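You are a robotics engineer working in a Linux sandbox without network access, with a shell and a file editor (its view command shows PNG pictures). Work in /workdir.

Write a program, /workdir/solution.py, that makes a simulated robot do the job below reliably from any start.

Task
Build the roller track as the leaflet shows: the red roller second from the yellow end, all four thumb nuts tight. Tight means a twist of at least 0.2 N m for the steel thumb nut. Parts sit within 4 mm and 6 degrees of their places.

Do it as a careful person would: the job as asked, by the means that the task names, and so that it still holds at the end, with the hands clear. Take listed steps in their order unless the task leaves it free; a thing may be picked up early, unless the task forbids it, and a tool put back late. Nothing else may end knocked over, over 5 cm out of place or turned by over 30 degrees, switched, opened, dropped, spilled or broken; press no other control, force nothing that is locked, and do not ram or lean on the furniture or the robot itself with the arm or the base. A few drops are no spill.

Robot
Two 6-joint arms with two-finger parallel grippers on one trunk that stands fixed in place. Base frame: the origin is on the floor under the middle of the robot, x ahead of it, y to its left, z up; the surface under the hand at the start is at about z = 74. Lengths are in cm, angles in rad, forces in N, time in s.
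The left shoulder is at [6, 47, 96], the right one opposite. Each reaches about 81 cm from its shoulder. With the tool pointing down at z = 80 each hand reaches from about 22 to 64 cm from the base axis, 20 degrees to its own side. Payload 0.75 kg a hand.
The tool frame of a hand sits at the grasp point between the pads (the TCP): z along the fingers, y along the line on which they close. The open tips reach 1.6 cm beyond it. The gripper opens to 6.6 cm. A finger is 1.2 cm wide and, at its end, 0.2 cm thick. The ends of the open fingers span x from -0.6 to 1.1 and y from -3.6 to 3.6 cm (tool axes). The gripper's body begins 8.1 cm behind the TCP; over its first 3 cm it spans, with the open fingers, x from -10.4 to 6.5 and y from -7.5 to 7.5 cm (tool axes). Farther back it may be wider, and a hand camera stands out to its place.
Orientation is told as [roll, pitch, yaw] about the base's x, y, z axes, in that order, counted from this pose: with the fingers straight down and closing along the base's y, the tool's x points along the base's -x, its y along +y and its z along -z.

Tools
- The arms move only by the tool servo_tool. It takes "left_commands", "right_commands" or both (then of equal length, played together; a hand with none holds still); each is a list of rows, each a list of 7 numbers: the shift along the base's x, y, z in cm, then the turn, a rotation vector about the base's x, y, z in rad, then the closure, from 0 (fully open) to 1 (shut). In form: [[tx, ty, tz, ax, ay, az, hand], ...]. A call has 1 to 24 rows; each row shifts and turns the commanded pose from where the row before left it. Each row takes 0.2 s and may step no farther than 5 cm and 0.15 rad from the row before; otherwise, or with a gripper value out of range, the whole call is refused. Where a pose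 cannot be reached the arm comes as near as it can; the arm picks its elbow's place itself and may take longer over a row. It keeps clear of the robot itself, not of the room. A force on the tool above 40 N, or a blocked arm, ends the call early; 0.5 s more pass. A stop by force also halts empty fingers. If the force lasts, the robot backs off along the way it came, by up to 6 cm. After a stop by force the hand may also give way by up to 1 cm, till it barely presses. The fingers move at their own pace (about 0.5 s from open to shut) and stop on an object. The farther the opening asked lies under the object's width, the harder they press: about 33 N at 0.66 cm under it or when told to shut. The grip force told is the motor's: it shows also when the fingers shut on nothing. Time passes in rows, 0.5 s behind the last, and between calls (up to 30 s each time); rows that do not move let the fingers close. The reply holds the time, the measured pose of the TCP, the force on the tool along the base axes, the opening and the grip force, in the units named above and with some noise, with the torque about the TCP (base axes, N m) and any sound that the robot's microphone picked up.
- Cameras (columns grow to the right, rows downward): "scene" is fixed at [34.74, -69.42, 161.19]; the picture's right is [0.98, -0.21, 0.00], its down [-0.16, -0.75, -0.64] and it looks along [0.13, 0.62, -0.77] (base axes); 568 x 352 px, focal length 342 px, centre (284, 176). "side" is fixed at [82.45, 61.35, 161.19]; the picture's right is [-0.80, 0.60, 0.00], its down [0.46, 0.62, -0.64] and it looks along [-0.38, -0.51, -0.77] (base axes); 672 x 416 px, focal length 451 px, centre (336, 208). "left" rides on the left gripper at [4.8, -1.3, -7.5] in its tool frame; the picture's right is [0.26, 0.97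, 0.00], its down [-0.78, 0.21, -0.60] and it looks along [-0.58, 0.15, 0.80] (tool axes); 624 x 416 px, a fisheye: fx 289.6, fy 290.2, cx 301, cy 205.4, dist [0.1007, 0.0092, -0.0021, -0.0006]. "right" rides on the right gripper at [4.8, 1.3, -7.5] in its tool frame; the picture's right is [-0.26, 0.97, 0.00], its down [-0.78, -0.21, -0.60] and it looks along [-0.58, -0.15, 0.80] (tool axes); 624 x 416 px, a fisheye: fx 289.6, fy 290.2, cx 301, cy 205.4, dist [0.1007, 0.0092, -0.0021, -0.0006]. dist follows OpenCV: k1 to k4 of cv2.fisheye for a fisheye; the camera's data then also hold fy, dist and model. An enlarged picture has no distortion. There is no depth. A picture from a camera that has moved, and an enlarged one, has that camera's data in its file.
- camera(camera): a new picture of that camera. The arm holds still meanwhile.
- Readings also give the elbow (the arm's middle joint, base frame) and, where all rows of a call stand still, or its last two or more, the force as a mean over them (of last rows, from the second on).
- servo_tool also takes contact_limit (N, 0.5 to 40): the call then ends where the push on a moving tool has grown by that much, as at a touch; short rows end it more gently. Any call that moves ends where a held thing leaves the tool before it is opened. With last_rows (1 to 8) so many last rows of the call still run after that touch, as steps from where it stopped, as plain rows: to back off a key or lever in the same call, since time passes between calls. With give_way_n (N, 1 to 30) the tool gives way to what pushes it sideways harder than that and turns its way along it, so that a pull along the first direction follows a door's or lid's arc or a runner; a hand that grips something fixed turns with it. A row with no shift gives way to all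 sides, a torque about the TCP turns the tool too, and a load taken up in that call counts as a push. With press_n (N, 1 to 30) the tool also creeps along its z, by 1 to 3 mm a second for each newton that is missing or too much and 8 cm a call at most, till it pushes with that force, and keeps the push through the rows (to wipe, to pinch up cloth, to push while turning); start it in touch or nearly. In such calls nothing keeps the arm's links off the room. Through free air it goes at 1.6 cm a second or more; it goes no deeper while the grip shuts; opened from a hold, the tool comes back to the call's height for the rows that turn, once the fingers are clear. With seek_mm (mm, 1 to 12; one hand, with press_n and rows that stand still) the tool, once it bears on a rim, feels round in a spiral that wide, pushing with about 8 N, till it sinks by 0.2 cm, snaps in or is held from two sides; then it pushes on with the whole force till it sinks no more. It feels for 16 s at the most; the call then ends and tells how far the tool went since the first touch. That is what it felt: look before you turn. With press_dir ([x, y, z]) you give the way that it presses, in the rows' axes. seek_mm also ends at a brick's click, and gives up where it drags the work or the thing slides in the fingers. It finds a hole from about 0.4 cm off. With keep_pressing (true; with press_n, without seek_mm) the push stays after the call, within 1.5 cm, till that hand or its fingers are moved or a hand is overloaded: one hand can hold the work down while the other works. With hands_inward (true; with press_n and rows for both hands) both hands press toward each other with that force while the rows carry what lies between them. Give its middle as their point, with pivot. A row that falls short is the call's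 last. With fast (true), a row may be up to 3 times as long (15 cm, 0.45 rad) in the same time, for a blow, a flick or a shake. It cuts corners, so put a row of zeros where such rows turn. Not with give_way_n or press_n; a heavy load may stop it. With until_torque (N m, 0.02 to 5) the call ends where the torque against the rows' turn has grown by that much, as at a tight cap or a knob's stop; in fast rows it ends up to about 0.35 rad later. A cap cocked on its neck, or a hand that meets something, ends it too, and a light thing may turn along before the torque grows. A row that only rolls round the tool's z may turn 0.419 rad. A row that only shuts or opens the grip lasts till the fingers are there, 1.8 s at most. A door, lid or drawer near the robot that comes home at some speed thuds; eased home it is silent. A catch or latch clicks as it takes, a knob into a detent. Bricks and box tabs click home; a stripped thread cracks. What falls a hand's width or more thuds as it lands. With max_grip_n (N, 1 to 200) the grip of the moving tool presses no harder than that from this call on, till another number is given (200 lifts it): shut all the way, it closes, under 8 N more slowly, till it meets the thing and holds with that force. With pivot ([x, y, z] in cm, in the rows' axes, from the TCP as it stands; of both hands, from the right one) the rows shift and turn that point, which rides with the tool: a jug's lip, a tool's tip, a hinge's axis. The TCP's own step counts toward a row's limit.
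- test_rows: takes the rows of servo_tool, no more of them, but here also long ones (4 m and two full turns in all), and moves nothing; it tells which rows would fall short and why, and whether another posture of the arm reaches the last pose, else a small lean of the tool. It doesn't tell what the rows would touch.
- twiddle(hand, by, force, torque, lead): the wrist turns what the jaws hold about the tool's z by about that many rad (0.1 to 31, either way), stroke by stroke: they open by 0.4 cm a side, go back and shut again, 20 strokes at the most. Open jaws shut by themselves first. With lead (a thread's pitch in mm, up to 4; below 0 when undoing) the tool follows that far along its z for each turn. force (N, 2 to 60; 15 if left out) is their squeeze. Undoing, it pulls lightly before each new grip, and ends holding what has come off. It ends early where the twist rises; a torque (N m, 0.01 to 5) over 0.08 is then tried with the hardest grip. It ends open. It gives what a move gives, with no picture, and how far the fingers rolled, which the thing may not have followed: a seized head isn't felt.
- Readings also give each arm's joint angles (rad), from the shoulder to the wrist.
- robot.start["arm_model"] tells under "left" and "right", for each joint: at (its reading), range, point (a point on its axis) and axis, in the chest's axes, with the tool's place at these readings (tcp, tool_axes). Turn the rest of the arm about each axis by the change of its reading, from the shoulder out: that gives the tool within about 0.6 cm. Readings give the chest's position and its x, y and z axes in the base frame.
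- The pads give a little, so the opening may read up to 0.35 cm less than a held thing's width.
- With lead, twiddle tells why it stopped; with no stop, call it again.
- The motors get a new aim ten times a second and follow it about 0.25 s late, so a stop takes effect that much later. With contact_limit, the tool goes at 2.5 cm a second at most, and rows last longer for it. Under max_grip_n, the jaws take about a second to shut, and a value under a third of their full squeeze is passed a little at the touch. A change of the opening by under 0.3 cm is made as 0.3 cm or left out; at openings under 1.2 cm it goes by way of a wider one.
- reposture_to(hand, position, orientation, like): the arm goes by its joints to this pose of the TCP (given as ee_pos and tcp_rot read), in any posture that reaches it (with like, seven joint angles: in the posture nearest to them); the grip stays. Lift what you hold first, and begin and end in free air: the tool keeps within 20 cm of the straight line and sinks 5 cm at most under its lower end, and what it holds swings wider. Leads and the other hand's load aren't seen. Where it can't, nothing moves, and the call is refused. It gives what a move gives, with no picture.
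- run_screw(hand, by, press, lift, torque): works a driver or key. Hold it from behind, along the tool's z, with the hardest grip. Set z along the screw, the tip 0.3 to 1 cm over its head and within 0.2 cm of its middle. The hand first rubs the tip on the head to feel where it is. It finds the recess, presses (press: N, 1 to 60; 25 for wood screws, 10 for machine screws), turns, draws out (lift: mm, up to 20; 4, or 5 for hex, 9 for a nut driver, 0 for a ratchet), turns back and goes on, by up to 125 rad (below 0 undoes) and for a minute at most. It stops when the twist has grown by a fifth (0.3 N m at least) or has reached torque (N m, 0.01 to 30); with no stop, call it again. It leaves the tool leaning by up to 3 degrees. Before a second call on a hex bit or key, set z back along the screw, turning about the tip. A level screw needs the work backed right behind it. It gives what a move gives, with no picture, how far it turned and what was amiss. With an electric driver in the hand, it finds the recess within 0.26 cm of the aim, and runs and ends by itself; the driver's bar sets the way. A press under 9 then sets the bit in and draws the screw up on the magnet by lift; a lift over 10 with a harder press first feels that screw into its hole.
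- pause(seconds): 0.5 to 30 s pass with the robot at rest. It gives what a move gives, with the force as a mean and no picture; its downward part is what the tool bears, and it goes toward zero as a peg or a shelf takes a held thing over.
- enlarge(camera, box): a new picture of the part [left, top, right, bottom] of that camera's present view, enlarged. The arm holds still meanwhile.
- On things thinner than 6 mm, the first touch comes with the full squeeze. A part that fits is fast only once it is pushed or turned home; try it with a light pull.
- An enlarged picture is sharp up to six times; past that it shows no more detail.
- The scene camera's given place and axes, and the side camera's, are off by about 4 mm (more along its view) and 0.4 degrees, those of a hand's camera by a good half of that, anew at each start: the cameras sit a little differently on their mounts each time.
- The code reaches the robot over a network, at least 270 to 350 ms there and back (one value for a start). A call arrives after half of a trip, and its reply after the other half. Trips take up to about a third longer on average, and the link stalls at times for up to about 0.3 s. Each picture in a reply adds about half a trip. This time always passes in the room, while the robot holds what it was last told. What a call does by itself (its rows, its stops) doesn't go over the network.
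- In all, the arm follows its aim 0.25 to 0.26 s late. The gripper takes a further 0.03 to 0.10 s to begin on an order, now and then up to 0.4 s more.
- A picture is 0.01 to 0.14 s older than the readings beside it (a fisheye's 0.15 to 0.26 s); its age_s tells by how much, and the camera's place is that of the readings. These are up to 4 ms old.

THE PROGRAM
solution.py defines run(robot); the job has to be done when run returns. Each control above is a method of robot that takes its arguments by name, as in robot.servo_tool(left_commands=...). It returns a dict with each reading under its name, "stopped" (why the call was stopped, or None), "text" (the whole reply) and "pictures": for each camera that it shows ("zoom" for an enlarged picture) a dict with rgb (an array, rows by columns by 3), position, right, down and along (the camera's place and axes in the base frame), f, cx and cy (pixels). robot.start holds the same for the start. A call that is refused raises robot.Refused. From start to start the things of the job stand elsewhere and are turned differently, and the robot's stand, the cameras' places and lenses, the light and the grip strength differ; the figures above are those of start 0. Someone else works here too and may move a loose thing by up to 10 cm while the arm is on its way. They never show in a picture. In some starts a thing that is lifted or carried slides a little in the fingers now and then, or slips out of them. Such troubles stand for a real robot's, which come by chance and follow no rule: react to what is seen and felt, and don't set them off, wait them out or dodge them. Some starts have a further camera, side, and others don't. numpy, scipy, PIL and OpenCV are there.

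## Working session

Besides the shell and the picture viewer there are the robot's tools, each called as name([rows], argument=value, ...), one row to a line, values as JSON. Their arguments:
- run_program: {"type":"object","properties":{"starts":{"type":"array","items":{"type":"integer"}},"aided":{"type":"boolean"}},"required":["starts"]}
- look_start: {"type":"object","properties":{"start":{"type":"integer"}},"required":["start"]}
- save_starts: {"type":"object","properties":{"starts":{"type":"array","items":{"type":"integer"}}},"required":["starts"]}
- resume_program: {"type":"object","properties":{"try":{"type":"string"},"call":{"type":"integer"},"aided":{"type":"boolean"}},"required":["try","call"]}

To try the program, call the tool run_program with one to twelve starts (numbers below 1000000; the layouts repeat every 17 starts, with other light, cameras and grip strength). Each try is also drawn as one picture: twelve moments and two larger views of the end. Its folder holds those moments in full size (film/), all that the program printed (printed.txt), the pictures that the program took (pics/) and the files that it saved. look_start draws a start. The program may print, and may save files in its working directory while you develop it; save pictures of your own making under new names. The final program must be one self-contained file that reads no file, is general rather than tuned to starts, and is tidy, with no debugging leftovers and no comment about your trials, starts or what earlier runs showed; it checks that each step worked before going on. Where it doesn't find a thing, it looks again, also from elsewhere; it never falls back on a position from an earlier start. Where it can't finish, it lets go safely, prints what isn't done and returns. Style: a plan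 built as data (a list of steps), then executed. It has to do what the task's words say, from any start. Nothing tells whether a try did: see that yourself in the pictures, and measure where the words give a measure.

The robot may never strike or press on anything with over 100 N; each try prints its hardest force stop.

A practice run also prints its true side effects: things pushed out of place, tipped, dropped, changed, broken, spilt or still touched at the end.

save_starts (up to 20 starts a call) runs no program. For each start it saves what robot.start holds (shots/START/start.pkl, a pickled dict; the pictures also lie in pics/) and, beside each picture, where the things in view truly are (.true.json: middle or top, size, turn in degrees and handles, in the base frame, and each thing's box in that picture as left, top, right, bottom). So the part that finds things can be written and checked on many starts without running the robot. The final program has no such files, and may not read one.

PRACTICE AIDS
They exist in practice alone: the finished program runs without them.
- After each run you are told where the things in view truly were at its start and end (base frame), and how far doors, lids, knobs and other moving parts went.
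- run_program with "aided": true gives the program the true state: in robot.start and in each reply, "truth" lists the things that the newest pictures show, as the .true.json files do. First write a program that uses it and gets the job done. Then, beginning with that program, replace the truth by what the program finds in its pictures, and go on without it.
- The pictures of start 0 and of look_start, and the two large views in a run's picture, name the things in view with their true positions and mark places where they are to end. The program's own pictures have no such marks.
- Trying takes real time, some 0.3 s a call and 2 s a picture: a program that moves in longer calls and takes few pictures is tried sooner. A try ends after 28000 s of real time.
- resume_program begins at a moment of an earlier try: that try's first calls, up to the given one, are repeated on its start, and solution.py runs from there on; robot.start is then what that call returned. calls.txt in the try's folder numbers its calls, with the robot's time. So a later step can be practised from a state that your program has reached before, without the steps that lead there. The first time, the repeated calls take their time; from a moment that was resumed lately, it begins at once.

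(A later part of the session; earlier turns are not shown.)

View /tmp/v.png

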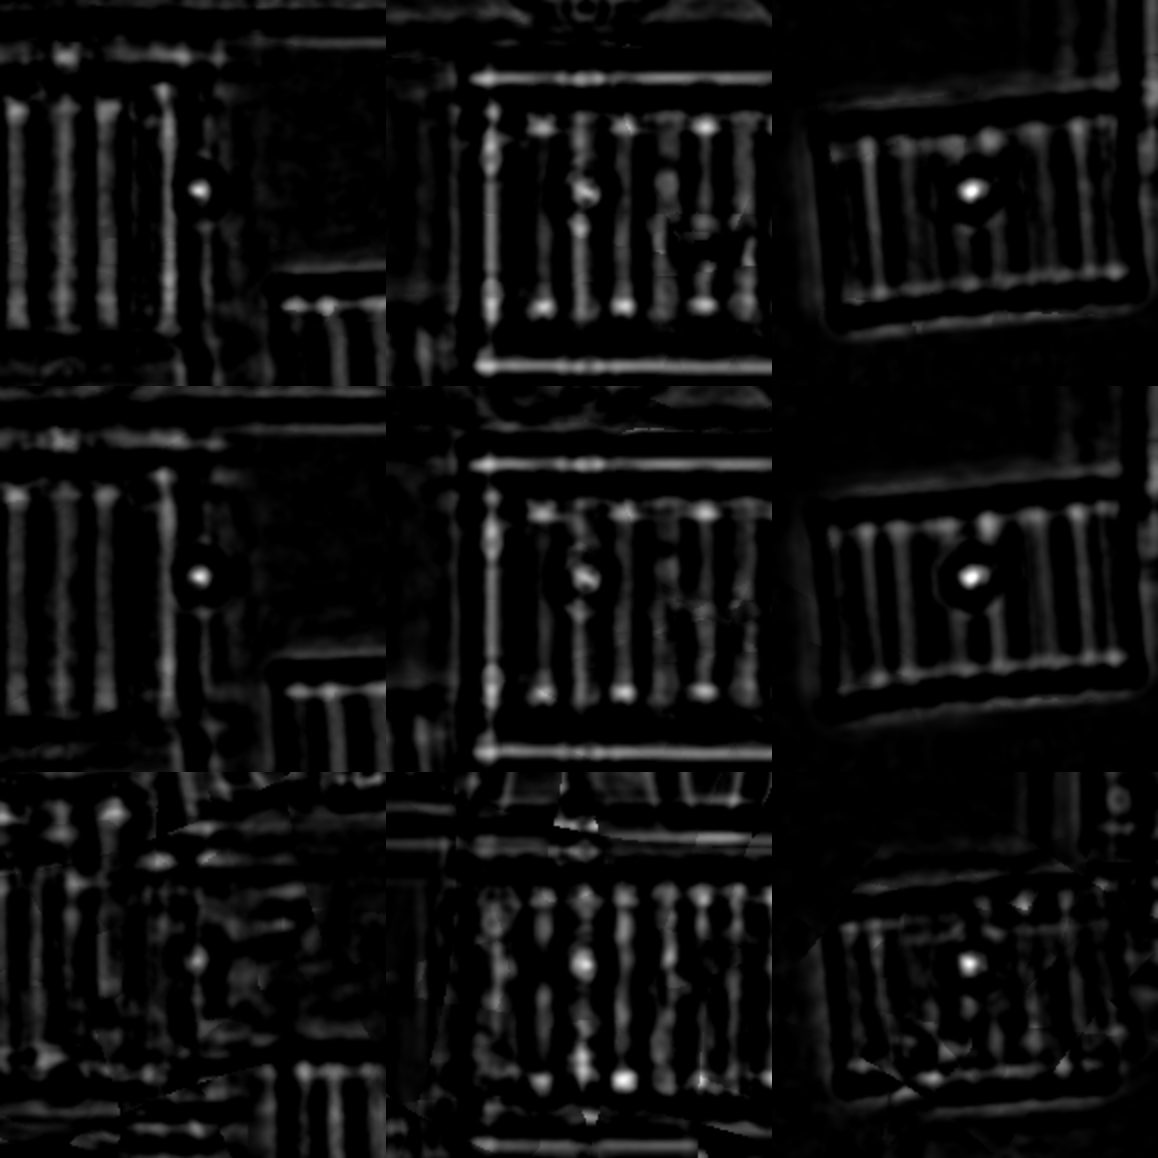

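```bash
cd /workdir/dev; ls src; wc -l src/*; cat src/e_bench.py
```

```text
a_head.py
b_shapes.py
c_vision.py
d_arm.py
e_bench.py
e_overview.py
f_watch.py
g_hands.py
h_plan.py
   106 src/a_head.py
   283 src/b_shapes.py
   192 src/c_vision.py
   332 src/d_arm.py
   341 src/e_bench.py
   145 src/e_overview.py
   360 src/f_watch.py
   388 src/g_hands.py
    67 src/h_plan.py
  2214 total


# ---------------------------------------------------------------- the table and what lies on it

CELL, CORNER, GRID = 0.25, np.array([14.0, -72.0]), (260, 576)
CLEARANCE = 1.8
CELL_PLACES = np.stack(np.meshgrid(*[np.arange(count) * CELL for count in GRID], indexing="ij"), axis=-1) + CORNER


@dataclass(eq=False)
class Part:
    kind: Kind
    seat: np.ndarray            # its place in the frame's axes
    placed: np.ndarray = None   # where it lies, once it has been found
    held: np.ndarray = None     # its pose in the tool's axes, while it is in a hand
    holder: Arm = None          # the arm that last took it
    taken: np.ndarray = None    # the tool's pose when it did
    opening: float = None       # what the opening read then
    mounted: bool = False
    tight: bool = False


def misplacement(kind, placed, wanted):
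    """How far a part lies from a place, and by what angle; turns that leave it as it is do not count."""
    axes = (0, 2) if kind.round_about is None else (kind.round_about,)
    return np.linalg.norm((placed - wanted)[:3, 3]), \
        max(np.linalg.norm(np.cross(placed[:3, axis], wanted[:3, axis])) for axis in axes)


def cell_values(grid, points):
    cells = np.clip(np.round((points[..., :2] - CORNER) / CELL).astype(int), 0, np.subtract(GRID, 1))
    return grid[cells[..., 0], cells[..., 1]]


def footprint(placed, length, width):
    corners = np.array([(1, 1, 0), (1, -1, 0), (-1, -1, 0), (-1, 1, 0)]) * (length / 2, width / 2, 0)
    return carry(placed, corners)[:, :2]


def paint(grid, corners, value):
    cells = np.round((corners - CORNER)[:, ::-1] / CELL * 16).astype(np.int32)
    cv2.fillConvexPoly(grid, cv2.convexHull(cells), value, shift=4)


def distances(taken):
    return cv2.distanceTransform((taken == 0).astype(np.uint8), cv2.DIST_L2, 5) * CELL


def grown(mask, margin):
    return distances(mask) <= margin


def despeckled(mask, cells):
    return cv2.morphologyEx(mask.astype(np.uint8), cv2.MORPH_OPEN, np.ones((cells, cells)))


def hand_points(opening):
    """Points on the underside of the fingers and of the gripper's body, in the tool's axes."""
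    rise, along, out = (axis.ravel() for axis in np.meshgrid(np.linspace(0, 6.5, 14), np.linspace(-1, 1, 5), (0, 1)))
    finger = np.c_[0.28 + along * (0.6 + 0.28 * rise), opening / 2 + out * (0.2 + 0.37 * rise), FINGERTIP - rise]
    body = np.stack(np.meshgrid(np.arange(-10.5, 7, 0.7), np.arange(-7.7, 8, 0.7), -7.3), axis=-1).reshape(-1, 3)
    return np.concatenate([finger, finger * (1, -1, 1), body])


def clear_rise(tool, least, heights):
    """How high above a pose the wide open hand clears all things."""
    points = carry(tool, hand_points(FULL_OPENING + 1))
    return max(least, np.max(cell_values(heights, points) - points[:, 2]) + 1.0)


@dataclass
class Hold:
    """A way to carry a part: the tool's poses where it takes the part and where it leaves it."""
    cost: float
    hand: str
    take: np.ndarray
    leave: np.ndarray


class Bench:
    """What is known of the table: its extent, what stands fixed on it, the frame and the parts."""

    def __init__(self, calibration):
        self.calibration = calibration
        self.parts = [Part(kind, seat) for kind, seats in LEAFLET.items() for seat in seats]
        self.table = np.zeros(GRID, np.uint8)
        self.ground = np.full(GRID, TABLE, np.float32)
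        self.lane = np.zeros(GRID, np.uint8)
        self.way = None

    def lying(self, but=None):
        return [part for part in self.parts
                if part is not but and part.held is None and self.place_of(part) is not None]

    def missing(self):
        return [part for part in self.parts if self.place_of(part) is None]

    def loose(self, kind):
        return [part for part in self.parts if part.kind is kind and not part.mounted]

    def map_ground(self, bare, dark):
        """Notes what is neither bare table, nor the frame, nor a part: the roller rests and the leaflet."""
        movable, near = np.zeros(GRID, np.uint8), np.zeros(GRID, np.uint8)
        paint(movable, footprint(self.calibration.frame(), 2 * FRAME_LENGTH, 2 * FRAME_OUTER), 1)
        for part in self.lying():
            on_rest = part.kind.round_about == 0 and not part.mounted and np.mean(cell_values(
                dark, carry(part.placed, np.array([(x, y, 0) for x in (-3, 0, 3) for y in (-2.3, 2.3)])))) > 0.4
            paint(near if on_rest else movable, footprint(self.place_of(part), *part.kind.size[:2]), 1)
        rests = despeckled((dark | near) & ~grown(movable, 0.3), 13)
        taken = despeckled(~bare & ~grown(movable, 2.5) | grown(rests, 0.2), 5) > 0
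        leaning = np.where(grown(rests, 4) | grown(movable, 4), 0, 1.7 * (CELL_PLACES[..., 0] - 64))
        self.ground = (TABLE + (taken | (self.table == 0)) * np.maximum(leaning, 0.7)).astype(np.float32)

    def seat_of(self, part):
        """Where a part rests on the frame; a nut that has not been screwed down rests on top of the thread."""
        return shifted(self.calibration.frame() @ part.seat, (part.kind is NUT and not part.tight) * THREAD * Z)

    def place_of(self, part):
        return self.seat_of(part) if part.mounted else part.placed

    def heights(self, without=None):
        """How high things stand on each cell."""
        frame, grid = self.calibration.frame(), np.full(GRID, TABLE, np.float32)
        blocks = [(TABLE + WALL_TOP, footprint(frame @ pose(side * STUD_Y * Y), 34, 2.3)) for side in (-1, 1)]
        blocks += [(TABLE + PIN_TOP, footprint(frame @ pose((x, y, 0)), 1, 1))
                   for x in (-BAR_X, BAR_X) for y in (-PIN_Y, PIN_Y)]
        blocks += [(TABLE + BAR_TOP, footprint(frame @ pose(x * X), 2.4, 15)) for x in (-BAR_X, BAR_X)]
        blocks += [(TABLE + STUD_TOP, footprint(frame @ pose((x, y, 0)), 0.9, 0.9))
                   for x in (-STUD_X, STUD_X) for y in (-STUD_Y, STUD_Y)]
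        for part in self.lying(without):
            placed, (length, width, height) = self.place_of(part), part.kind.size
            if part.kind.round_about == 0:
                blocks += [(placed[2, 3] + up * height, footprint(placed, long * length, wide * width)) for
                           up, wide, long in ((0.1, 0.95, 0.85), (0.35, 0.65, 0.85), (0.5, 0.3, 0.85), (0.12, 0.25, 1))]
            else:
                hull = carry(placed, part.kind.hull())
                blocks.append((hull[:, 2].max(), hull[:, :2]))
        for height, corners in sorted(blocks, key=lambda block: block[0]):
            paint(grid, corners, height)
        return np.maximum(grid, self.ground * self.table)

    @staticmethod
    def propped(kind, placed, heights):
        """The pose in which a long part, let down over a place, comes to rest on what stands there."""
        along, slopes = np.linspace(-0.5, 0.5, 50) * kind.size[0], np.linspace(-0.4, 0.4, 81)
        under = cell_values(heights, carry(placed, along[:, None] * X)) - TABLE
        under = under - (kind.round_about == 0) * (np.abs(along) > 7.1) * (1.5 - AXLE_RADIUS)
        rises = np.max(under - slopes[:, None] * along, axis=1)
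        pitch = rotation(np.cross(placed[:3, 0], Z) * np.arctan(slopes[rises.argmin()]))
        return pose(placed[:3, 3] + rises.min() * Z, pitch @ placed[:3, :3])

    def tool_cost(self, hand, tool, heights, points):
        """How awkward a pose is for an arm; infinite if it, or the way down to it, is out of reach."""
        joints = np.array([self.calibration.joints(hand, shifted(tool, rise * Z)) for rise in (0, 4)])
        wrist = tool[:3, 3] - HAND_LENGTH * tool[:3, 2]
        if np.any(joints < JOINT_LOW) or np.any(joints > JOINT_HIGH) or (wrist[0] < 20 and abs(wrist[1]) < 27):
            return np.inf
        points = carry(tool, points)
        overlap = max(0.0, np.max(cell_values(heights, points) - points[:, 2]))
        stretch, bend = max(0.0, 0.75 - joints[:, 2].min()), max(0.0, joints[:, 4].max() - 1.75)
        return 2 * stretch + 15 * bend + 0.05 * joints[0, 5] ** 2 + 3 * overlap

    def best_tool(self, hand, kind, placed, grip, heights, points):
        """The least awkward pose of the tool, with its cost, that has this grip on a part that lies so."""
        tools = [(placed @ spin @ grip, lean) for spin, lean in kind.spins()]
        return min(((self.tool_cost(hand, tool, heights, points) + 4 * lean ** 2, tool) for tool, lean in tools),
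                   key=lambda option: option[0])

    def hold(self, hand, part, start, target, mounting=False):
        """The best way for a hand to carry a part from one place to another; None if there is none.

        A rail that need not be aimed at the studs is better taken by its middle, where its weight cannot swing it.
        """
        kind, best, heights = part.kind, None, self.heights(part)
        points = hand_points(kind.size[1] + 1.2), hand_points(kind.size[1] + 0.4)
        steps = 0 if mounting and kind is NUT else 3 if mounting else 5
        offsets = (0, kind.offset / 2, kind.offset) if kind is RAIL and not mounting else (kind.offset,)
        for offset, tilt in itertools.product(offsets, sorted(np.arange(-steps, steps + 1) * 0.12, key=abs)):
            cost, grip, tools = 6 * tilt ** 2 + 0.4 * (offset - offsets[0]), kind.grip(tilt, offset), []
            for placed, fingers in zip((start, target), points):
                if cost < (best.cost if best else 8):
                    extra, tool = self.best_tool(hand, kind, kind.upright(placed), grip, heights, fingers)
                    cost, tools = cost + extra, tools + [tool]
            if cost < (best.cost if best else 8):
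                best = Hold(cost, hand, *tools)
        return best

    def best_hold(self, part, start, target, mounting=False):
        holds = [self.hold(hand, part, start, target, mounting) for hand in HANDS]
        return min(filter(None, holds), key=lambda hold: hold.cost, default=None)

    def turning_hold(self, part, lie):
        """The best way to lift a tipped part and lay it down turned toward upright, or else where it can be turned."""
        kind, heights, holds, tip = part.kind, self.heights(part), [], pose(axes=rotation(lie))
        points, grips = hand_points(np.ptp(kind.hull() @ tip[1, :3]) + 1.0), kind.tipped_grips(lie)
        level, turns = part.placed @ inverse(tip), np.arange(12) * np.pi / 6
        level = level @ pose(axes=rotation(np.pi * (level[2, 2] < 0) * X))
        symmetry = 12 if lie == FLIPPED else 1 if kind is NUT else 2
        alike = [level @ flat(0, 0, turn, 0) @ tip for turn in turns[::12 // symmetry]]

        def laid(spots, lie):
            return [kind.tipped(*spot[:2, 3], heading(level) + turn, lie) for spot in spots for turn in turns]

        def options(hand, places):
            """For each place and each grip: the tool's pose and its cost; and whether the part has room there."""
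            tools = np.array([[placed @ grip for grip, _ in grips] for placed in places])
            costs = np.array([[self.tool_cost(hand, tool, heights, points) for tool in row] for row in tools])
            free = [cell_values(heights, carry(placed, kind.hull() * 1.3)).max() < TABLE + 0.1 for placed in places]
            return tools, costs + [cost for _, cost in grips], np.where(free, 0, np.inf)[:, None]

        for hand in HANDS:
            spots = [part.placed] + self.spots(part, (hand,), 50, False)[6:]
            takes, taking, _ = options(hand, alike)
            turned, turning, turned_room = options(hand, laid(spots, kind.righting.get(lie, UPRIGHT)))
            moved, moving, moved_room = options(hand, laid(spots, lie))
            onward = 3 + np.min(moving + np.min(turning + turned_room, axis=0), axis=1, keepdims=True)
            leaves, leaving = np.r_[turned, moved], np.r_[turning + turned_room, moving + moved_room + onward]
            takes = takes[taking.argmin(axis=0), np.arange(len(grips))]
            swing, travel = (np.linalg.norm((leaves - takes)[..., :2, axis], axis=-1) for axis in (1, 3))
            costs = taking.min(axis=0) + leaving + 0.02 * travel + 0.01 * kind.size[0] * swing
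            best = np.unravel_index(costs.argmin(), costs.shape)
            holds.append(Hold(costs[best], hand, takes[best[1]], leaves[best]))
        return min((hold for hold in holds if hold.cost < 12), key=lambda hold: hold.cost, default=None)

    def low_way(self, arm, part, goal):
        """Poses along the lowest arc on which a held part clears all things, and would not fall off the table."""
        hull = carry(part.held, part.kind.hull())
        sway = np.abs(hull[:, :1]) * (0, 0.06, 0.06 + 0.016 * abs(part.held[0, 3]))
        points = np.r_[hand_points(arm.opening), hull + sway, hull + sway * (1, -1, 1)]
        heights = cv2.dilate(self.heights(), cv2.getStructuringElement(cv2.MORPH_ELLIPSE, (15, 15)))
        inland, lever, ways = distances(self.table == 0), max(14, np.abs(points[:, 0]).max()), []
        for bulge in (0, -4, 4, -8, 8, -13, 13):
            tools = [arm.tool] + arm.arc(arm.tool, goal, 2.0, lever, bulge)
            needed = np.array([tool[2, 3] + CLEARANCE + np.max(cell_values(heights, moved) - moved[:, 2])
                               for tool in tools for moved in [carry(tool, points)]])
            rows = np.arange(len(tools))
            levels = np.max(needed - 2.0 * np.maximum(np.abs(rows[:, None] - rows) - 1, 0), axis=1)
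            tools = [shifted(tool, (level - tool[2, 3]) * Z) for tool, level in zip(tools, levels)]
            places = np.array([(tool @ part.held)[:3, 3] for tool in tools])
            cramped = np.maximum(0, 24 - np.linalg.norm(places[:, :2] - SHOULDER[arm.hand][:2], axis=1))
            near_edge = np.maximum(0, 9 - cell_values(inland, places))
            over_things = cell_values(heights, places) - TABLE
            ways.append((np.sum(places[:, 2] - TABLE + 2 * near_edge + 20 * cramped + 3 * over_things), tools))
        return min(ways, key=lambda way: way[0])[1]

    def in_lane(self, part, placed):
        points = carry(placed, np.linspace(-0.5, 0.5, 20)[:, None] * (part.kind.size[0] - part.kind.size[1]) * X)
        return cell_values(distances(self.lane), points).min() < part.kind.size[1] / 2 + 1.0

    def spots(self, part, hands, reach, off_lane):
        """Free places for a part, the best first, that lie within the reach of these hands."""
        length, width, height = part.kind.size
        taken = np.uint8(np.maximum(self.heights(part), self.ground) > TABLE + 0.1)
        paint(taken, footprint(self.calibration.frame(), 2 * FRAME_LENGTH, 2 * FRAME_OUTER), 1)
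        for other in self.lying(part):
            if other.kind.round_about == 0 and not other.mounted:
                paint(taken, footprint(other.placed, other.kind.size[0] + 1, other.kind.size[1] + 2.5), 1)
        room = distances(taken)
        lane_room = distances(self.lane) if off_lane else np.full(GRID, 99.0)
        x, y, yaw = (axis.ravel() for axis in np.meshgrid(np.arange(24, 60, 1.5), np.arange(-60, 61, 1.5),
                                                          np.arange(12 if length > width else 1) * np.pi / 12))
        middles = np.stack([x, y], axis=1)
        along = np.linspace(-0.5, 0.5, int(length))[:, None] * (length - width)
        points = middles[:, None] + along * np.stack([np.cos(yaw), np.sin(yaw)], axis=1)[:, None]
        gaps = cell_values(room, points) - width / 2
        pinched = np.abs(along[:, 0]) < part.kind.offset + 2.5
        spans = np.array([np.linalg.norm(middles - SHOULDER[hand][:2], axis=1) for hand in hands])
        usable = (gaps.min(axis=1) > 1.0) & (gaps[:, pinched].min(axis=1) > 1.6) & (spans.max(axis=0) < reach) \
            & (spans.min(axis=0) > 24) & (cell_values(lane_room, points).min(axis=1) > width / 2 + 2.3)
        cost = 0.02 * np.linalg.norm(middles - part.placed[:2, 3], axis=1) \
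            + 0.3 * np.maximum(spans.max(axis=0) - 54, 0) \
            - 0.5 * np.minimum(gaps.min(axis=1), 2.5) - 0.5 * np.minimum(gaps[:, pinched].min(axis=1), 3.5) \
            - 0.08 * np.minimum(cell_values(distances(self.table == 0), middles), 12)
        order = [index for index in np.argsort(np.where(usable, cost, np.inf))[:40] if usable[index]]
        return [flat(x[index], y[index], yaw[index], TABLE + height / 2) for index in order[:6] + order[6::6]]

    def plan_drag(self):
        """Finds where upright hands reach all four studs, and a way there that passes the roller rests."""
        start = self.calibration.frame()
        fixed = ((self.ground > TABLE) & (distances(self.table == 0) > 1.5) | ~grown(self.table, 3)).astype(np.uint8)
        room, overhang = distances(fixed), distances(self.table)
        corners = np.c_[footprint(np.eye(4), 2 * FRAME_LENGTH, 2 * FRAME_OUTER), np.zeros(4)]
        rim = np.linspace(corners, np.roll(corners, 1, axis=0), 40).reshape(-1, 3)
        needed = min(0.9, cell_values(room, carry(start, rim)).min() - 0.2)
        square = np.pi / 2 * np.sign(heading(start))
        options = []
        for x, y, yaw in itertools.product(np.arange(31, 43, 0.5), np.arange(-8, 9), np.linspace(-0.18, 0.18, 7)):
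            place = flat(x, y, square + yaw)
            studs = carry(place, corners * (STUD_X / FRAME_LENGTH, STUD_Y / FRAME_OUTER, 0))[:, None, :2]
            span = np.linalg.norm(studs - [SHOULDER[hand][:2] for hand in HANDS], axis=2).min(axis=1).max()
            gap = cell_values(room, carry(place, rim)).min()
            if gap > needed:
                options.append((max(span - 55, 0) ** 2 + 0.05 * (y - 0.5) ** 2 + 40 * yaw ** 2 - min(gap, 4) / 2
                                + 3 * cell_values(overhang, carry(place, corners * 1.1)).max(), place))
        for _, place in sorted(options, key=lambda option: option[0]):
            for share in (0, 0.4, 0.7, 1):
                via = shifted(start, share * (place[0, 3] - start[0, 3]) * X)
                way = [between(*ends, part) for ends in ((start, via), (via, place)) for part in np.linspace(0, 1, 12)]
                if min(cell_values(room, carry(placed, rim)).min() for placed in way) > min(needed, 0.8):
                    self.lane[:] = 0
                    for placed in way:
                        paint(self.lane, carry(placed, corners)[:, :2], 1)
                    self.way = [start, via, place] if share else [start, place]
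                    return
        raise Trouble("there is no room to draw the frame nearer")

    def frame_is_near(self):
        if self.way is None or self.lane.any():
            return False
        short_by = np.linalg.norm((self.calibration.frame() - self.way[-1])[:2, 3])
        return short_by < 2 or any(part.mounted for part in self.parts)

    def target(self, part):
        """Where a part belongs once the frame has been drawn nearer."""
        return (self.way[-1] if self.lane.any() else self.calibration.frame()) @ part.seat

    def ready_cost(self, part, placed):
        """How awkward it is to mount a part straight from a place; infinite if it lies in the frame's way."""
        hold = None if self.in_lane(part, placed) else self.best_hold(part, placed, self.target(part), mounting=True)
        return hold.cost if hold else np.inf

    def next_spot(self, part):
        """Where to lay a part that is not ready: a place to mount it from, or else one where both hands reach."""
        mounter = self.best_hold(part, self.target(part), self.target(part), mounting=True)
        if mounter is None:
            raise Trouble(f"the place of the {part.kind.name} is out of reach")

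        def taking_cost(placed):
            hold = self.hold(mounter.hand, part, placed, placed)
            return hold.cost if hold else np.inf

        options, now = [], taking_cost(part.placed)
        for hands, reach, off_lane in ((("left",), 57, True), (("right",), 57, True), (HANDS, 58, True),
                                       (HANDS, 58, False), (HANDS, 66, False)):
            for spot in self.spots(part, hands, reach, off_lane):
                first = self.best_hold(part, part.placed, spot)
                if first:
                    relay = taking_cost(spot)
                    onward = min(self.ready_cost(part, spot), 2.0 + relay if relay < now - 1.0 else np.inf)
                    options.append((first.cost + onward, spot))
        return min(options, key=lambda option: option[0], default=(np.inf, None))
```

```bash
cd /workdir/dev; cat src/e_overview.py src/f_watch.py
```

```text
# ---------------------------------------------------------------- finding things

# Blueness and greenness: of the table under white light, and of each colour counted from the table's.
TABLE_TONE = np.array([-0.3, 0.06])
TONES = {"table": (0, 0), "grey": (0.29, -0.05), "red": (-0.53, -0.42), "yellow": (-0.66, 0.31), "blue": (0.92, -0.12)}


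def table_tone(samples):
    """The table's tone under the present light: the one by which most samples are either table or grey."""
    def explained(table):
        return sum(np.sum(np.all(np.abs(samples - table - TONES[name]) < (0.06, 0.15), axis=1)) * weight
                   for name, weight in (("table", 1), ("grey", 0.9)))

    table = max(TABLE_TONE + np.linspace(-0.22, 0.22, 23)[:, None] * (1, 0), key=explained)
    for radius in (0.14, 0.1, 0.06):
        table = np.median(np.r_[[table], samples[np.linalg.norm(samples - table, axis=1) < radius]], axis=0)
    return table


def local_mean(values, weights):
    """The weighted mean round each pixel, taken from farther off where there is no weight nearby."""
    total, weight = (cv2.blur(layer, (71, 71)) + 0.1 * cv2.blur(layer, (211, 211))
                     for layer in (values * weights, weights))
    return total / weight


def box(length, width, x=0.0, y=0.0):
    return lambda along, across: (np.abs(along - x) < length / 2) & (np.abs(np.abs(across) - y) < width / 2)


def band(length, width, inner, outer):
    """The strip round a bar with round ends, between two distances from it."""
    def inside(along, across):
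        gap = np.hypot(np.maximum(np.abs(along) - (length - width) / 2, 0), across) - width / 2
        return (gap > inner) & (gap < outer)
    return inside


def match_template(layers, span, yaws, stride=1):
    """For each cell, the best sum over the layers of their mean under their pattern, and the yaw that gives it."""
    offsets = np.arange(-int(span / CELL / stride), int(span / CELL / stride) + 1) * CELL * stride
    x, y = np.meshgrid(offsets, offsets, indexing="ij")
    scores = []
    for yaw in yaws:
        axes = x * np.cos(yaw) + y * np.sin(yaw), y * np.cos(yaw) - x * np.sin(yaw)
        scores.append(sum(cv2.filter2D(layer[::stride, ::stride], -1, np.float32(inside(*axes) / inside(*axes).sum()),
                                       borderType=cv2.BORDER_REPLICATE) for layer, inside in layers))
    return np.max(scores, axis=0), yaws[np.argmax(scores, axis=0)]


def best_places(kind, scores, yaws, free, count, rise=0.0):
    """The free places with the highest scores, one after the other, each with its score."""
    (length, width, height), scores = kind.size, scores.copy()
    for _ in range(count):
        best = np.unravel_index(np.argmax(scores * free), GRID)
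        guess = flat(*CELL_PLACES[best], yaws[best], TABLE + rise + (1.9 if kind.round_about == 0 else height / 2))
        yield scores[best], guess
        paint(scores, footprint(guess, 1.3 * length + 0.5, width + 1.3), 0)


class View:
    """A picture, sorted by colour and laid flat over the table's cells."""

    def __init__(self, picture, camera):
        self.picture, self.camera, self.layouts = picture, camera, {}
        red, green, blue = np.moveaxis(np.log(picture.rgb + 4), -1, 0)
        tones = np.stack([blue - red, green - (red + blue) / 2], axis=-1)
        rows, columns, weights = self.layout(TABLE)
        middle = (weights > 0) & (np.abs(CELL_PLACES - (45, 0)) < (18, 52)).all(axis=-1)
        table = table_tone(tones[rows[middle], columns[middle]])
        gaps = np.stack([np.linalg.norm((tones - table - tone) * (1, 1.5), axis=-1) for tone in TONES.values()])
        self.masks = {name: (gaps.argmin(axis=0) == index) & (gaps[index] < (0.12 if name == "table" else 0.45))
                      for index, name in enumerate(TONES)}
        brightness = green - local_mean(green, np.float32(self.masks["table"] & (picture.blind == 0)) + 1e-4)
        self.masks["light"] = self.masks["grey"] & (brightness > -0.3)
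        self.masks["dark"] = self.masks["grey"] & (brightness < -0.18)

    def layout(self, height):
        """The pixel of each cell at a height, and how well the cell is seen."""
        if height not in self.layouts:
            points = carry(inverse(self.camera), np.dstack([CELL_PLACES, np.full(GRID, height)]))
            pixels = self.picture.project(points)
            steepness = (self.camera[2, 3] - height) / np.linalg.norm(points, axis=-1)
            weights = self.picture.shows(pixels) * steepness ** 10
            columns, rows = np.moveaxis(np.clip(pixels.round(), 0, self.picture.size - 1).astype(np.int16), -1, 0)
            self.layouts = {height: (rows, columns, np.float32(weights))}
        return self.layouts[height]

    def flat(self, colour, height):
        rows, columns, weights = self.layout(height)
        return self.masks[colour][rows, columns] * weights, weights

    def frame_guess(self):
        """The likeliest place of the frame in this one picture, and its score."""
        def evidence(colour, height):
            shown, weights = self.flat(colour, TABLE + height)
            return np.float32(2 * (shown > 0) - 1.0) * (weights > 0.01)

        layers = [(2 * evidence("grey", WALL_TOP), box(2 * FRAME_LENGTH, 2.3, y=STUD_Y)),
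                  (evidence("yellow", BAR_TOP), box(2.4, 2 * FRAME_INNER, BAR_X)),
                  (evidence("grey", BAR_TOP), box(2.4, 2 * FRAME_INNER, -BAR_X)),
                  (evidence("table", 0) * 2, box(24, 8))]
        scores, yaws = match_template(layers, 20, np.arange(72) * np.pi / 36, 3)
        best = np.unravel_index(scores.argmax(), scores.shape)
        return scores[best] / 6, flat(*CELL_PLACES[::3, ::3][best], yaws[best])


class Overview:
    """Several views taken together."""

    def __init__(self, views):
        self.views = views

    def share(self, colour, height):
        """For each cell at a height, the share of the views that show this colour there."""
        shown, weights = np.sum([view.flat(colour, height) for view in self.views], axis=0)
        return shown / (weights + 1e-6)

    def bare(self):
        """The cells where any view shows the table itself, and the whole extent of the table."""
        bare = np.any([view.flat("table", TABLE)[0] > 0.002 for view in self.views], axis=0)
        sure = despeckled(self.share("table", TABLE) > 0.5, 9)
        labels, extent = cv2.connectedComponents(sure)[1], np.zeros(GRID, np.uint8)
        areas = np.bincount(labels[np.abs(CELL_PLACES[..., 1]) < 45]) * CELL ** 2
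        ahead = np.isin(labels, np.flatnonzero(areas > 200)) & (labels > 0)
        if not ahead.any():
            raise Trouble("the table is not seen")
        paint(extent, CELL_PLACES[ahead], 1)
        extent[[0, -1]] = extent[:, [0, -1]] = 0
        return bare, extent

    def candidates(self, kind, rise=0.0):
        """For each cell, how well a part of this kind with its middle there suits the colours, and its yaw."""
        length, width, height = kind.size
        if kind.round_about == 0:
            core = self.share(kind.colour, TABLE + rise + 2.4)
            layers = [(core, box(12.6, 2.0)), (-core, band(13.2, 3, 0.4, 1.2))]
        else:
            core, table = (self.share(colour, TABLE + rise + height) for colour in (kind.colour, "table"))
            around = table - 1 if kind.colour in ("grey", "dark") else -0.4 * core
            layers = [(core, band(length, width, -2, -0.2)), (around, band(length, width, 0.5, 1.2))]
        count = 1 if kind is NUT else 2 * round(length) + 12
        return match_template(layers, length / 2 + 1.5, np.arange(count) * np.pi / count)


# ---------------------------------------------------------------- looking

EMPTY_HEIGHT = 86.5
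FRAME_SEEN = 0.52
# Poses of the left hand (x, y, z, pitch) from which it sees its half of the table; the right hand's are mirrored.
OUTER_VIEWS = ((30, 44, 104, 0.35), (40, 44, 104, 0.1), (52, 44, 102, -0.05))
INNER_VIEWS = ((44, 13, 101, -0.2), (36, 12, 103, 0.05), (30, 12, 104, 0.3))
# Poses from the frame's middle (x, y, z, yaw) that show the errors of the wrist.
FRAME_VIEWS = ((-8, 18, 16, -1.57), (-6, 8, 16, 1.3))


class Watcher:
    """Keeps the calibration and the bench up to date from the pictures of the hand cameras."""

    def __init__(self, robot):
        self.rig = Rig(robot)
        self.calibration = self.rig.calibration
        self.bench = Bench(self.calibration)
        self.calibrated = False
        self.unsure = None      # the part that may or may not be in its seat
        self.doubts = []        # the places where a part may have fallen, and needs a close look

    def camera(self, picture):
        return self.calibration.camera(picture.hand, picture.joints)

    def obstacles(self, picture, but):
        """The shapes that may hide something, with their poses in the camera's axes."""
        view, hand_view = inverse(self.camera(picture)), inverse(self.calibration.mount(picture.hand))
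        return [(part.kind.shape, view @ self.bench.place_of(part)) for part in self.bench.lying(but)] \
            + [(part.kind.shape, hand_view @ part.held) for part in self.bench.parts if part.held is not None]

    def see_frame(self, picture, least=60):
        """Fits the frame, with the bars on it, and corrects the calibration by it.

        Gives the share of its edges that showed, or None if too little of it is in view.
        """
        def locate():
            return inverse(self.camera(picture)) @ self.calibration.frame()

        shape = frame_shape()
        for part in self.bench.parts:
            if part.mounted and part.kind.round_about is None:
                shape.include(part.kind.shape, part.seat)
        obstacles, guess = self.obstacles(picture, None), locate()
        if len(Outline(picture, shape, guess, obstacles).points) < least:
            return None
        looseness = self.calibration.looseness(locate) + spread(0.06, 0.004, inverse(guess))
        fit = search_shape(picture, shape, guess, looseness, obstacles)
        if fit.count and fit.quality < 0.7:
            again = search_shape(picture, shape, fit.placed, looseness, obstacles)
            fit = again if again.quality > fit.quality else fit
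        if fit.count and fit.quality < FRAME_SEEN:
            nudged = search_shape(picture, shape, guess, looseness + spread(0.25, 0.012, inverse(guess)), obstacles)
            if nudged.quality > max(fit.quality + 0.2, FRAME_SEEN):
                fit = nudged
                self.calibration.loosen_frame(0.25, 0.012)
        report("  frame", picture.hand, "q %.2f n %d" % (fit.quality, fit.count), to_twist(inverse(guess) @ fit.placed) * (10, 10, 10, 1e3, 1e3, 1e3))
        picture.fits.append((shape, fit.placed, obstacles))
        if fit.quality >= FRAME_SEEN and fit.count >= 0.8 * least:
            self.calibration.observe(locate, fit)
        return fit.quality

    def check_frame(self, picture):
        """Tells whether the picture confirms the frame's place; raises Trouble if it speaks against it."""
        quality = self.see_frame(picture)
        if quality is not None and quality < 0.3:
            raise Trouble("the frame is not where it was")
        return quality is not None and quality >= FRAME_SEEN

    def see_part(self, picture, part, guess, least=0.5, shift=0.5, rise=0.12):
        """Where a part lies that is thought to be near a pose; None if it is not seen there."""
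        kind, camera = part.kind, self.camera(picture)
        guess = inverse(camera) @ guess
        looseness = spread((shift, shift, 0.3 if kind.round_about == 0 else rise),
                           (0.008, 0.008, 0.001 if kind is NUT else 0.05))
        obstacles = self.obstacles(picture, part) + [(frame_shape(), inverse(camera) @ self.calibration.frame())]
        fit = search_shape(picture, kind.shape, guess, looseness, obstacles)
        report("  part", kind.name, "q %.2f n %d" % (fit.quality, fit.count), to_twist(inverse(guess) @ fit.placed) * (10, 10, 10, 1e3, 1e3, 1e3))
        picture.fits.append((kind.shape, fit.placed, obstacles))
        return kind.upright(camera @ fit.placed) if fit.quality >= least and fit.count >= 30 else None

    @staticmethod
    def holes_shown(picture, kind, placed):
        """The share of the rims of a part's holes that show where they belong; the pose is in the camera's axes."""
        holes = Shape()
        holes.edges = kind.shape.edges[kind.shape.holes]
        outline = Outline(picture, holes, placed, ())
        if len(outline.points) < 8:
            return float(kind.round_about == 0)
        offsets, found = outline.match(2)
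        return np.mean(found & (np.abs(offsets) < 1.5))

    def stands_upright(self, picture, kind, placed):
        """Tells whether a part that is seen at a pose shows its holes there, and a nut its smooth face."""
        placed = inverse(self.camera(picture)) @ placed
        holes = self.holes_shown(picture, kind, placed)
        report("  holes %.2f" % holes)
        if kind is not NUT:
            return holes > 0.7
        upright, flipped = (search_shape(picture, kind.shape, placed @ pose(axes=rotation(angle * Y)),
                                         spread((0.3, 0.3, 0.1), 0.005), enough=0.9).quality for angle in (0, np.pi))
        return holes > 0.93 and upright > flipped + 0.3

    def is_seated(self, pictures, part, least=0.38):
        """Tells whether one of the clearest pictures shows a part in its seat."""
        kind, seat = part.kind, self.bench.seat_of(part)
        run = THREAD * (kind is NUT and not part.tight)
        for picture in self.clearest(pictures, kind, seat)[:3]:
            seen = self.see_part(picture, part, shifted(seat, -run / 3 * Z), least, 0.3, 0.2 + run / 6)
            if seen is not None:
                shift, turn = misplacement(kind, seen, shifted(seat, np.clip(seen[2, 3] - seat[2, 3], -run, 0) * Z))
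                report("   seated", kind.name, "%.2f %.3f" % (shift, turn))
                if shift < 0.4 and turn < 0.1:
                    return True
        return False

    def look_round(self, part):
        """Pictures of a part's place from several sides."""
        place, heights = part.placed[:3, 3], self.bench.heights(part) + part.kind.size[2]
        hand = "left" if place[1] > 0 else "right"
        arm, pictures = self.rig.arms[hand], []
        self.park(self.rig.arms[OTHER[hand]])
        outward = np.arctan2(*(place - SHOULDER[hand])[1::-1])
        for yaw in outward + np.array([-2.4, -0.8, 0.8, 2.4]):
            tool = upright_tool(place, yaw)
            tool = shifted(tool, 3 * tool[:3, 0])
            pictures.append(self.look_from(arm, shifted(tool, clear_rise(tool, 5.5, heights) * Z), 0))
        return pictures

    def guesses(self, part):
        """The ways in which a part may lie near its place: each with a pose, and that pose's covariance."""
        kind, heights, reach = part.kind, self.bench.heights(part), part.kind.size[0] / 2
        for lie in (UPRIGHT, *(lie for lie in kind.righting if lie != ON_END)):
            if kind is NUT:
                count = 1 if lie in (UPRIGHT, FLIPPED) else 12
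                places = [kind.tipped(*part.placed[:2, 3], turn * np.pi / 6, lie) for turn in range(count)]
                shifts, turns = (0.6, 0.6, 0.12), (0.01, 0.01, 0.2 if count > 1 else 0.03)
            else:
                places = [kind.tipped(*carry(flat(*part.placed[:2, 3], heading(part.placed)), aside * Y)[:2],
                                      heading(part.placed) + swing / reach, lie)
                          for aside in (-1.3, 0, 1.3) for swing in (-2, -1, 0, 1, 2)]
                raised = [self.bench.propped(kind, placed, heights) for placed in places]
                places += [placed for placed in raised if placed[2, 3] > places[0][2, 3] + 0.4]
                shifts, turns = (1.2, 0.6, 0.4), (0.12, 0.4 / reach, 0.5 / reach)
            for placed in places:
                yield lie, placed, spread(shifts, turns, inverse(pose(axes=rotation(lie))))

    def examine(self, part):
        """Finds out where a part lies, and tells in which way; None if it is not seen near its place."""
        pictures = self.look_round(part)
        kind, views = part.kind, [inverse(self.camera(picture)) for picture in pictures]
        options, scored = [], []
        for (lie, guess, looseness), (picture, view) in itertools.product(self.guesses(part), zip(pictures, views)):
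            fit = search_shape(picture, kind.shape, view @ guess, looseness, draws=800, tries=2)
            options.append((fit.quality, lie, inverse(view) @ fit.placed))
        for _, lie, placed in sorted(options, key=lambda option: -option[0])[:60]:
            fits = [fit_shape(picture, kind.shape, view @ placed, spread(0.1, 0.03), (3, 2, 1.5))
                    for picture, view in zip(pictures, views)]
            holes = max(self.holes_shown(picture, kind, fit.placed) for picture, fit in zip(pictures, fits))
            scored.append((np.mean([fit.quality for fit in fits]) - 0.4 * (lie == UPRIGHT) * (1 - holes), lie, placed))
        quality, lie, placed = max(scored, key=lambda option: option[0])
        report("  examine", kind.name, ["%.2f" % max([q for q, b, _ in scored if a == b], default=0) for a in (UPRIGHT, *kind.righting)], placed[:3, 3], 100 * placed[2, :3])
        twins = [self.bench.place_of(other) for other in self.bench.lying(part) if other.kind is kind]
        if quality < (0.4 if kind is NUT else 0.58) or any(misplacement(kind, placed, twin)[0] < 1.4 for twin in twins):
            return None
        yaw = heading(placed @ inverse(pose(axes=rotation(lie))))
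        part.placed = kind.tipped(*placed[:2, 3], yaw, lie) if kind is NUT else kind.upright(placed)
        self.doubts.append(placed[:2, 3])
        return lie

    def in_doubt(self, part):
        return any(np.linalg.norm(place - part.placed[:2, 3]) < 2 for place in self.doubts)

    def see_held(self, picture, part):
        """Fits the part in the hand, where it may have slid or swung between the pads, and notes how it sits there."""
        kind, mount, best = part.kind, self.calibration.mount(picture.hand), None
        shape, picture = (nut_face(), picture.unmasked()) if kind is NUT else (kind.shape, picture)
        tries = [(0.0, (0.3, 0.1, 0.25), 0.06), (0.0, (1.0, 0.1, 0.5), 0.25)]
        tries += [(swing, (0.2, 0.1, 0.2), 0.15) for swing in (0.3, -0.3, 0.6, -0.6) if kind is NUT]
        for swing, shifts, turn in tries:
            if best is None or best.quality < 0.65:
                held = pose(PAD, rotation(swing * Y)) @ shifted(part.held, -PAD)
                looseness = spread(shifts, (0.01, turn, 0.02), inverse(held) @ pose(PAD))
                fit = search_shape(picture, shape, inverse(mount) @ held, looseness)
                best = fit if best is None or fit.quality > best.quality + 0.12 else best
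        report("  held", kind.name, "q %.2f n %d" % (best.quality, best.count), to_twist(pose(-PAD) @ mount @ best.placed @ inverse(part.held) @ pose(PAD)) * (10, 10, 10, 1e3, 1e3, 1e3), (mount @ best.placed)[:3, 3], "holes %.2f" % self.holes_shown(picture, kind, best.placed))
        picture.fits.append((shape, best.placed, ()))
        if best.quality < 0.45 or best.count < 15:
            raise Trouble(f"the {kind.name} is not seen in the hand")
        part.held = mount @ best.placed

    def park(self, arm):
        rest = upright_tool((30, 44 * SIDE[arm.hand], 102))
        if (arm.tool[1, 3] * SIDE[arm.hand] < 41) or arm.tool[2, 3] < 98 or arm.tool[0, 3] > 35:
            arm.follow(arm.route(rest, EMPTY_HEIGHT, 4.8))

    def look_from(self, arm, tool, height=90):
        arm.order_opening(FULL_OPENING)
        arm.follow(arm.route(leaned(arm.hand, tool), max(height, EMPTY_HEIGHT), 4.8))
        return arm.look()

    def find_frame(self, pictures):
        """Follows the frame in these pictures, or else searches each of them for it."""
        def shown(picture):
            placed = inverse(self.camera(picture)) @ self.calibration.frame()
            return len(Outline(picture, frame_shape(), placed, ()).points)

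        def seen(picture):
            return (self.see_frame(picture, 200) or 0) >= FRAME_SEEN

        first = None
        if self.calibrated:
            self.calibration.loosen_frame(0.2, 0.01)
            first = next(filter(seen, sorted(pictures, key=shown, reverse=True)[:2]), None)
        if first is None:
            guesses = [(*View(picture, self.camera(picture)).frame_guess(), picture) for picture in pictures]
            for _, placed, picture in sorted(guesses, key=lambda guess: -guess[0])[:4]:
                report("  guess", picture.hand, "%.2f" % _, placed[:2, 3], round(np.degrees(heading(placed))))
                self.calibration.put_frame(placed, 1.5, 0.04)
                if seen(picture):
                    first = picture
                    break
            else:
                raise Trouble("the frame is not found")
        for picture in sorted(pictures, key=shown, reverse=True):
            if picture is not first:
                self.see_frame(picture, 200)

    def find_parts(self, overview, kind, free, pictures):
        """Gives each loose part of a kind a place where one is seen; the leftmost goes to the leftmost seat.

        Returns the places, with their scores, that have the part's colour but do not show its shape.
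        """
        def accept(guess, least):
            for picture in self.clearest(pictures, kind, guess)[:2 if least <= 0.5 else 1]:
                placed = self.see_part(picture, parts[0], guess, least)
                if placed is not None:
                    places.append(placed)
                    paint(free, footprint(placed, length + 1, width + 1.6), 0)
                    return True
            return False

        parts = sorted(self.bench.loose(kind), key=lambda part: self.bench.seat_of(part)[1, 3])
        if not parts:
            return []
        (length, width, _), places, leads = kind.size, [], []
        earlier = [part.placed for part in parts if part.placed is not None]
        for part in parts:
            part.placed = None
        for score, guess in best_places(kind, *overview.candidates(kind), free, len(parts) + 8):
            report("  candidate", kind.name, "%.2f" % score, guess[:2, 3])
            if not accept(guess, max(0.5, 1.27 - score)):
                leads.append((score, guess))
            if len(places) == len(parts):
                break
        for guess in earlier:
            if len(places) < len(parts) and cell_values(free, guess[:3, 3]) and guess[2, 2] > 0.9:
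                report("  earlier", kind.name, guess[:2, 3])
                accept(guess, 0.65)
        for part, placed in zip(parts, sorted(places, key=lambda placed: placed[1, 3])):
            part.placed = placed
        return leads

    def leads_on_frame(self, kind, pictures):
        """The places, with their scores, where the colour of a part shows that lies on the frame or leans on it."""
        near, alike, (length, width, _) = np.zeros(GRID, np.uint8), Shape(), kind.size
        paint(near, footprint(self.calibration.frame(), 2 * FRAME_LENGTH + length, 2 * FRAME_OUTER + length), 1)
        for part in self.bench.lying():
            if part.kind is kind:
                paint(near, footprint(self.bench.place_of(part), length, width + 1), 0)
            if part.kind is kind and part.mounted:
                alike.include(kind.shape, part.seat)
        overview = self.overview(pictures, alike.boxes + FRAME_COLOURS.get(kind.colour, []))
        return [lead for rise in (0.0, 2.0, 4.5)
                for lead in best_places(kind, *overview.candidates(kind, rise), near, 2, rise)]

    def follow_leads(self, part, leads):
        """Takes a close look at the likeliest places for a missing part, which may have fallen and lie in any way."""
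        def promise(lead):
            return lead[0] + 0.3 * any(np.linalg.norm(lead[1][:2, 3] - place) < 12 for place in self.doubts)

        tried = [self.bench.place_of(other)[:2, 3] for other in self.bench.lying() if other.kind is part.kind]
        count = len(tried) + 5
        for score, guess in sorted(leads, key=promise, reverse=True):
            span = min(np.linalg.norm((guess[:3, 3] - shoulder)[:2]) for shoulder in SHOULDER.values())
            if score > 0.4 and span < 64 and all(np.linalg.norm(guess[:2, 3] - place) > 1.5 for place in tried):
                report("  lead", part.kind.name, "%.2f" % score, guess[:3, 3], round(np.degrees(heading(guess))))
                part.placed = guess
                if self.examine(part) is not None:
                    return
                part.placed = None
                tried.append(guess[:2, 3])
                if len(tried) == count:
                    return

    def clearest(self, pictures, kind, placed):
        """The pictures, sorted by how whole and how near they would show a part at a pose."""
        def clearness(picture):
            in_camera = inverse(self.camera(picture)) @ placed
            rim = carry(in_camera, np.c_[footprint(np.eye(4), *kind.size[:2]), np.zeros(4)])
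            shown = picture.shows(picture.project(np.linspace(rim[:2], rim[2:], 9)), 8)
            return shown.mean() ** 2 / np.linalg.norm(in_camera[:3, 3])

        return sorted(pictures, key=clearness, reverse=True)

    def overview(self, pictures, boxes):
        """The pictures taken together, but for what lies in line with some boxes of the frame."""
        cameras, frame = [self.camera(picture) for picture in pictures], self.calibration.frame()
        return Overview([View(picture.without(boxes, inverse(camera) @ frame), camera)
                         for picture, camera in zip(pictures, cameras)])

    def take_stock(self, pictures):
        bench, frame = self.bench, self.calibration.frame()
        if self.unsure and not self.unsure.mounted:
            self.unsure.mounted = self.is_seated(pictures, self.unsure, 0.5)
        top = STUD_TOP if any(part.mounted for part in bench.parts) else WALL_TOP + 0.2
        x, y = FRAME_LENGTH + 0.2, FRAME_OUTER + 0.2
        overview = self.overview(pictures, [((-x, -y, 0), (x, y, top))])
        bare, extent = overview.bare()
        bench.table |= extent
        free = np.uint8(distances(bench.table == 0) > 1)
        paint(free, footprint(frame, 2 * FRAME_LENGTH + 1.5, 2 * FRAME_OUTER + 1.5), 0)
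        leads = {kind: self.find_parts(overview, kind, free, pictures)
                 for kind in (RAIL, END_STOP, RED_ROLLER, PLAIN_ROLLER, ENTRY_BLOCK, NUT)}
        dark = overview.share("dark", TABLE + 0.7) > 0.5
        bench.map_ground(bare, dark)
        for part in bench.missing():
            on_frame = [] if part.kind is NUT else self.leads_on_frame(part.kind, pictures)
            self.follow_leads(part, leads[part.kind] + on_frame)
            bench.map_ground(bare, dark)

    def survey(self):
        """Looks over the whole table with both hands, and again from other places while anything is missing."""
        pictures = []
        for arm in self.rig.arms.values():
            arm.fix_command()
        for shift in (0, 5):
            for hand, arm in self.rig.arms.items():
                self.park(self.rig.arms[OTHER[hand]])
                pictures += [self.look_from(arm, upright_tool((x + shift / 2, (y + shift) * SIDE[hand], z - shift),
                                                              (shift / 10 - 0.26) * SIDE[hand], pitch))
                             for x, y, z, pitch in (OUTER_VIEWS + INNER_VIEWS)[::int(SIDE[hand])]]
            self.find_frame(pictures[-12:])
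            if not self.calibrated:
                for picture in self.frame_views(FRAME_VIEWS):
                    self.see_frame(picture)
                self.calibrated = True
            self.take_stock(pictures)
            if not self.bench.missing():
                return
        raise Trouble("not found: " + ", ".join(part.kind.name for part in self.bench.missing()))

    def frame_views(self, views):
        for hand, arm in reversed(self.rig.arms.items()):
            self.park(self.rig.arms[OTHER[hand]])
            for x, y, z, yaw in views:
                place = self.calibration.frame()[:3, 3] + (x, y * SIDE[hand], z)
                yield self.look_from(arm, upright_tool(place, yaw * SIDE[hand]))
```

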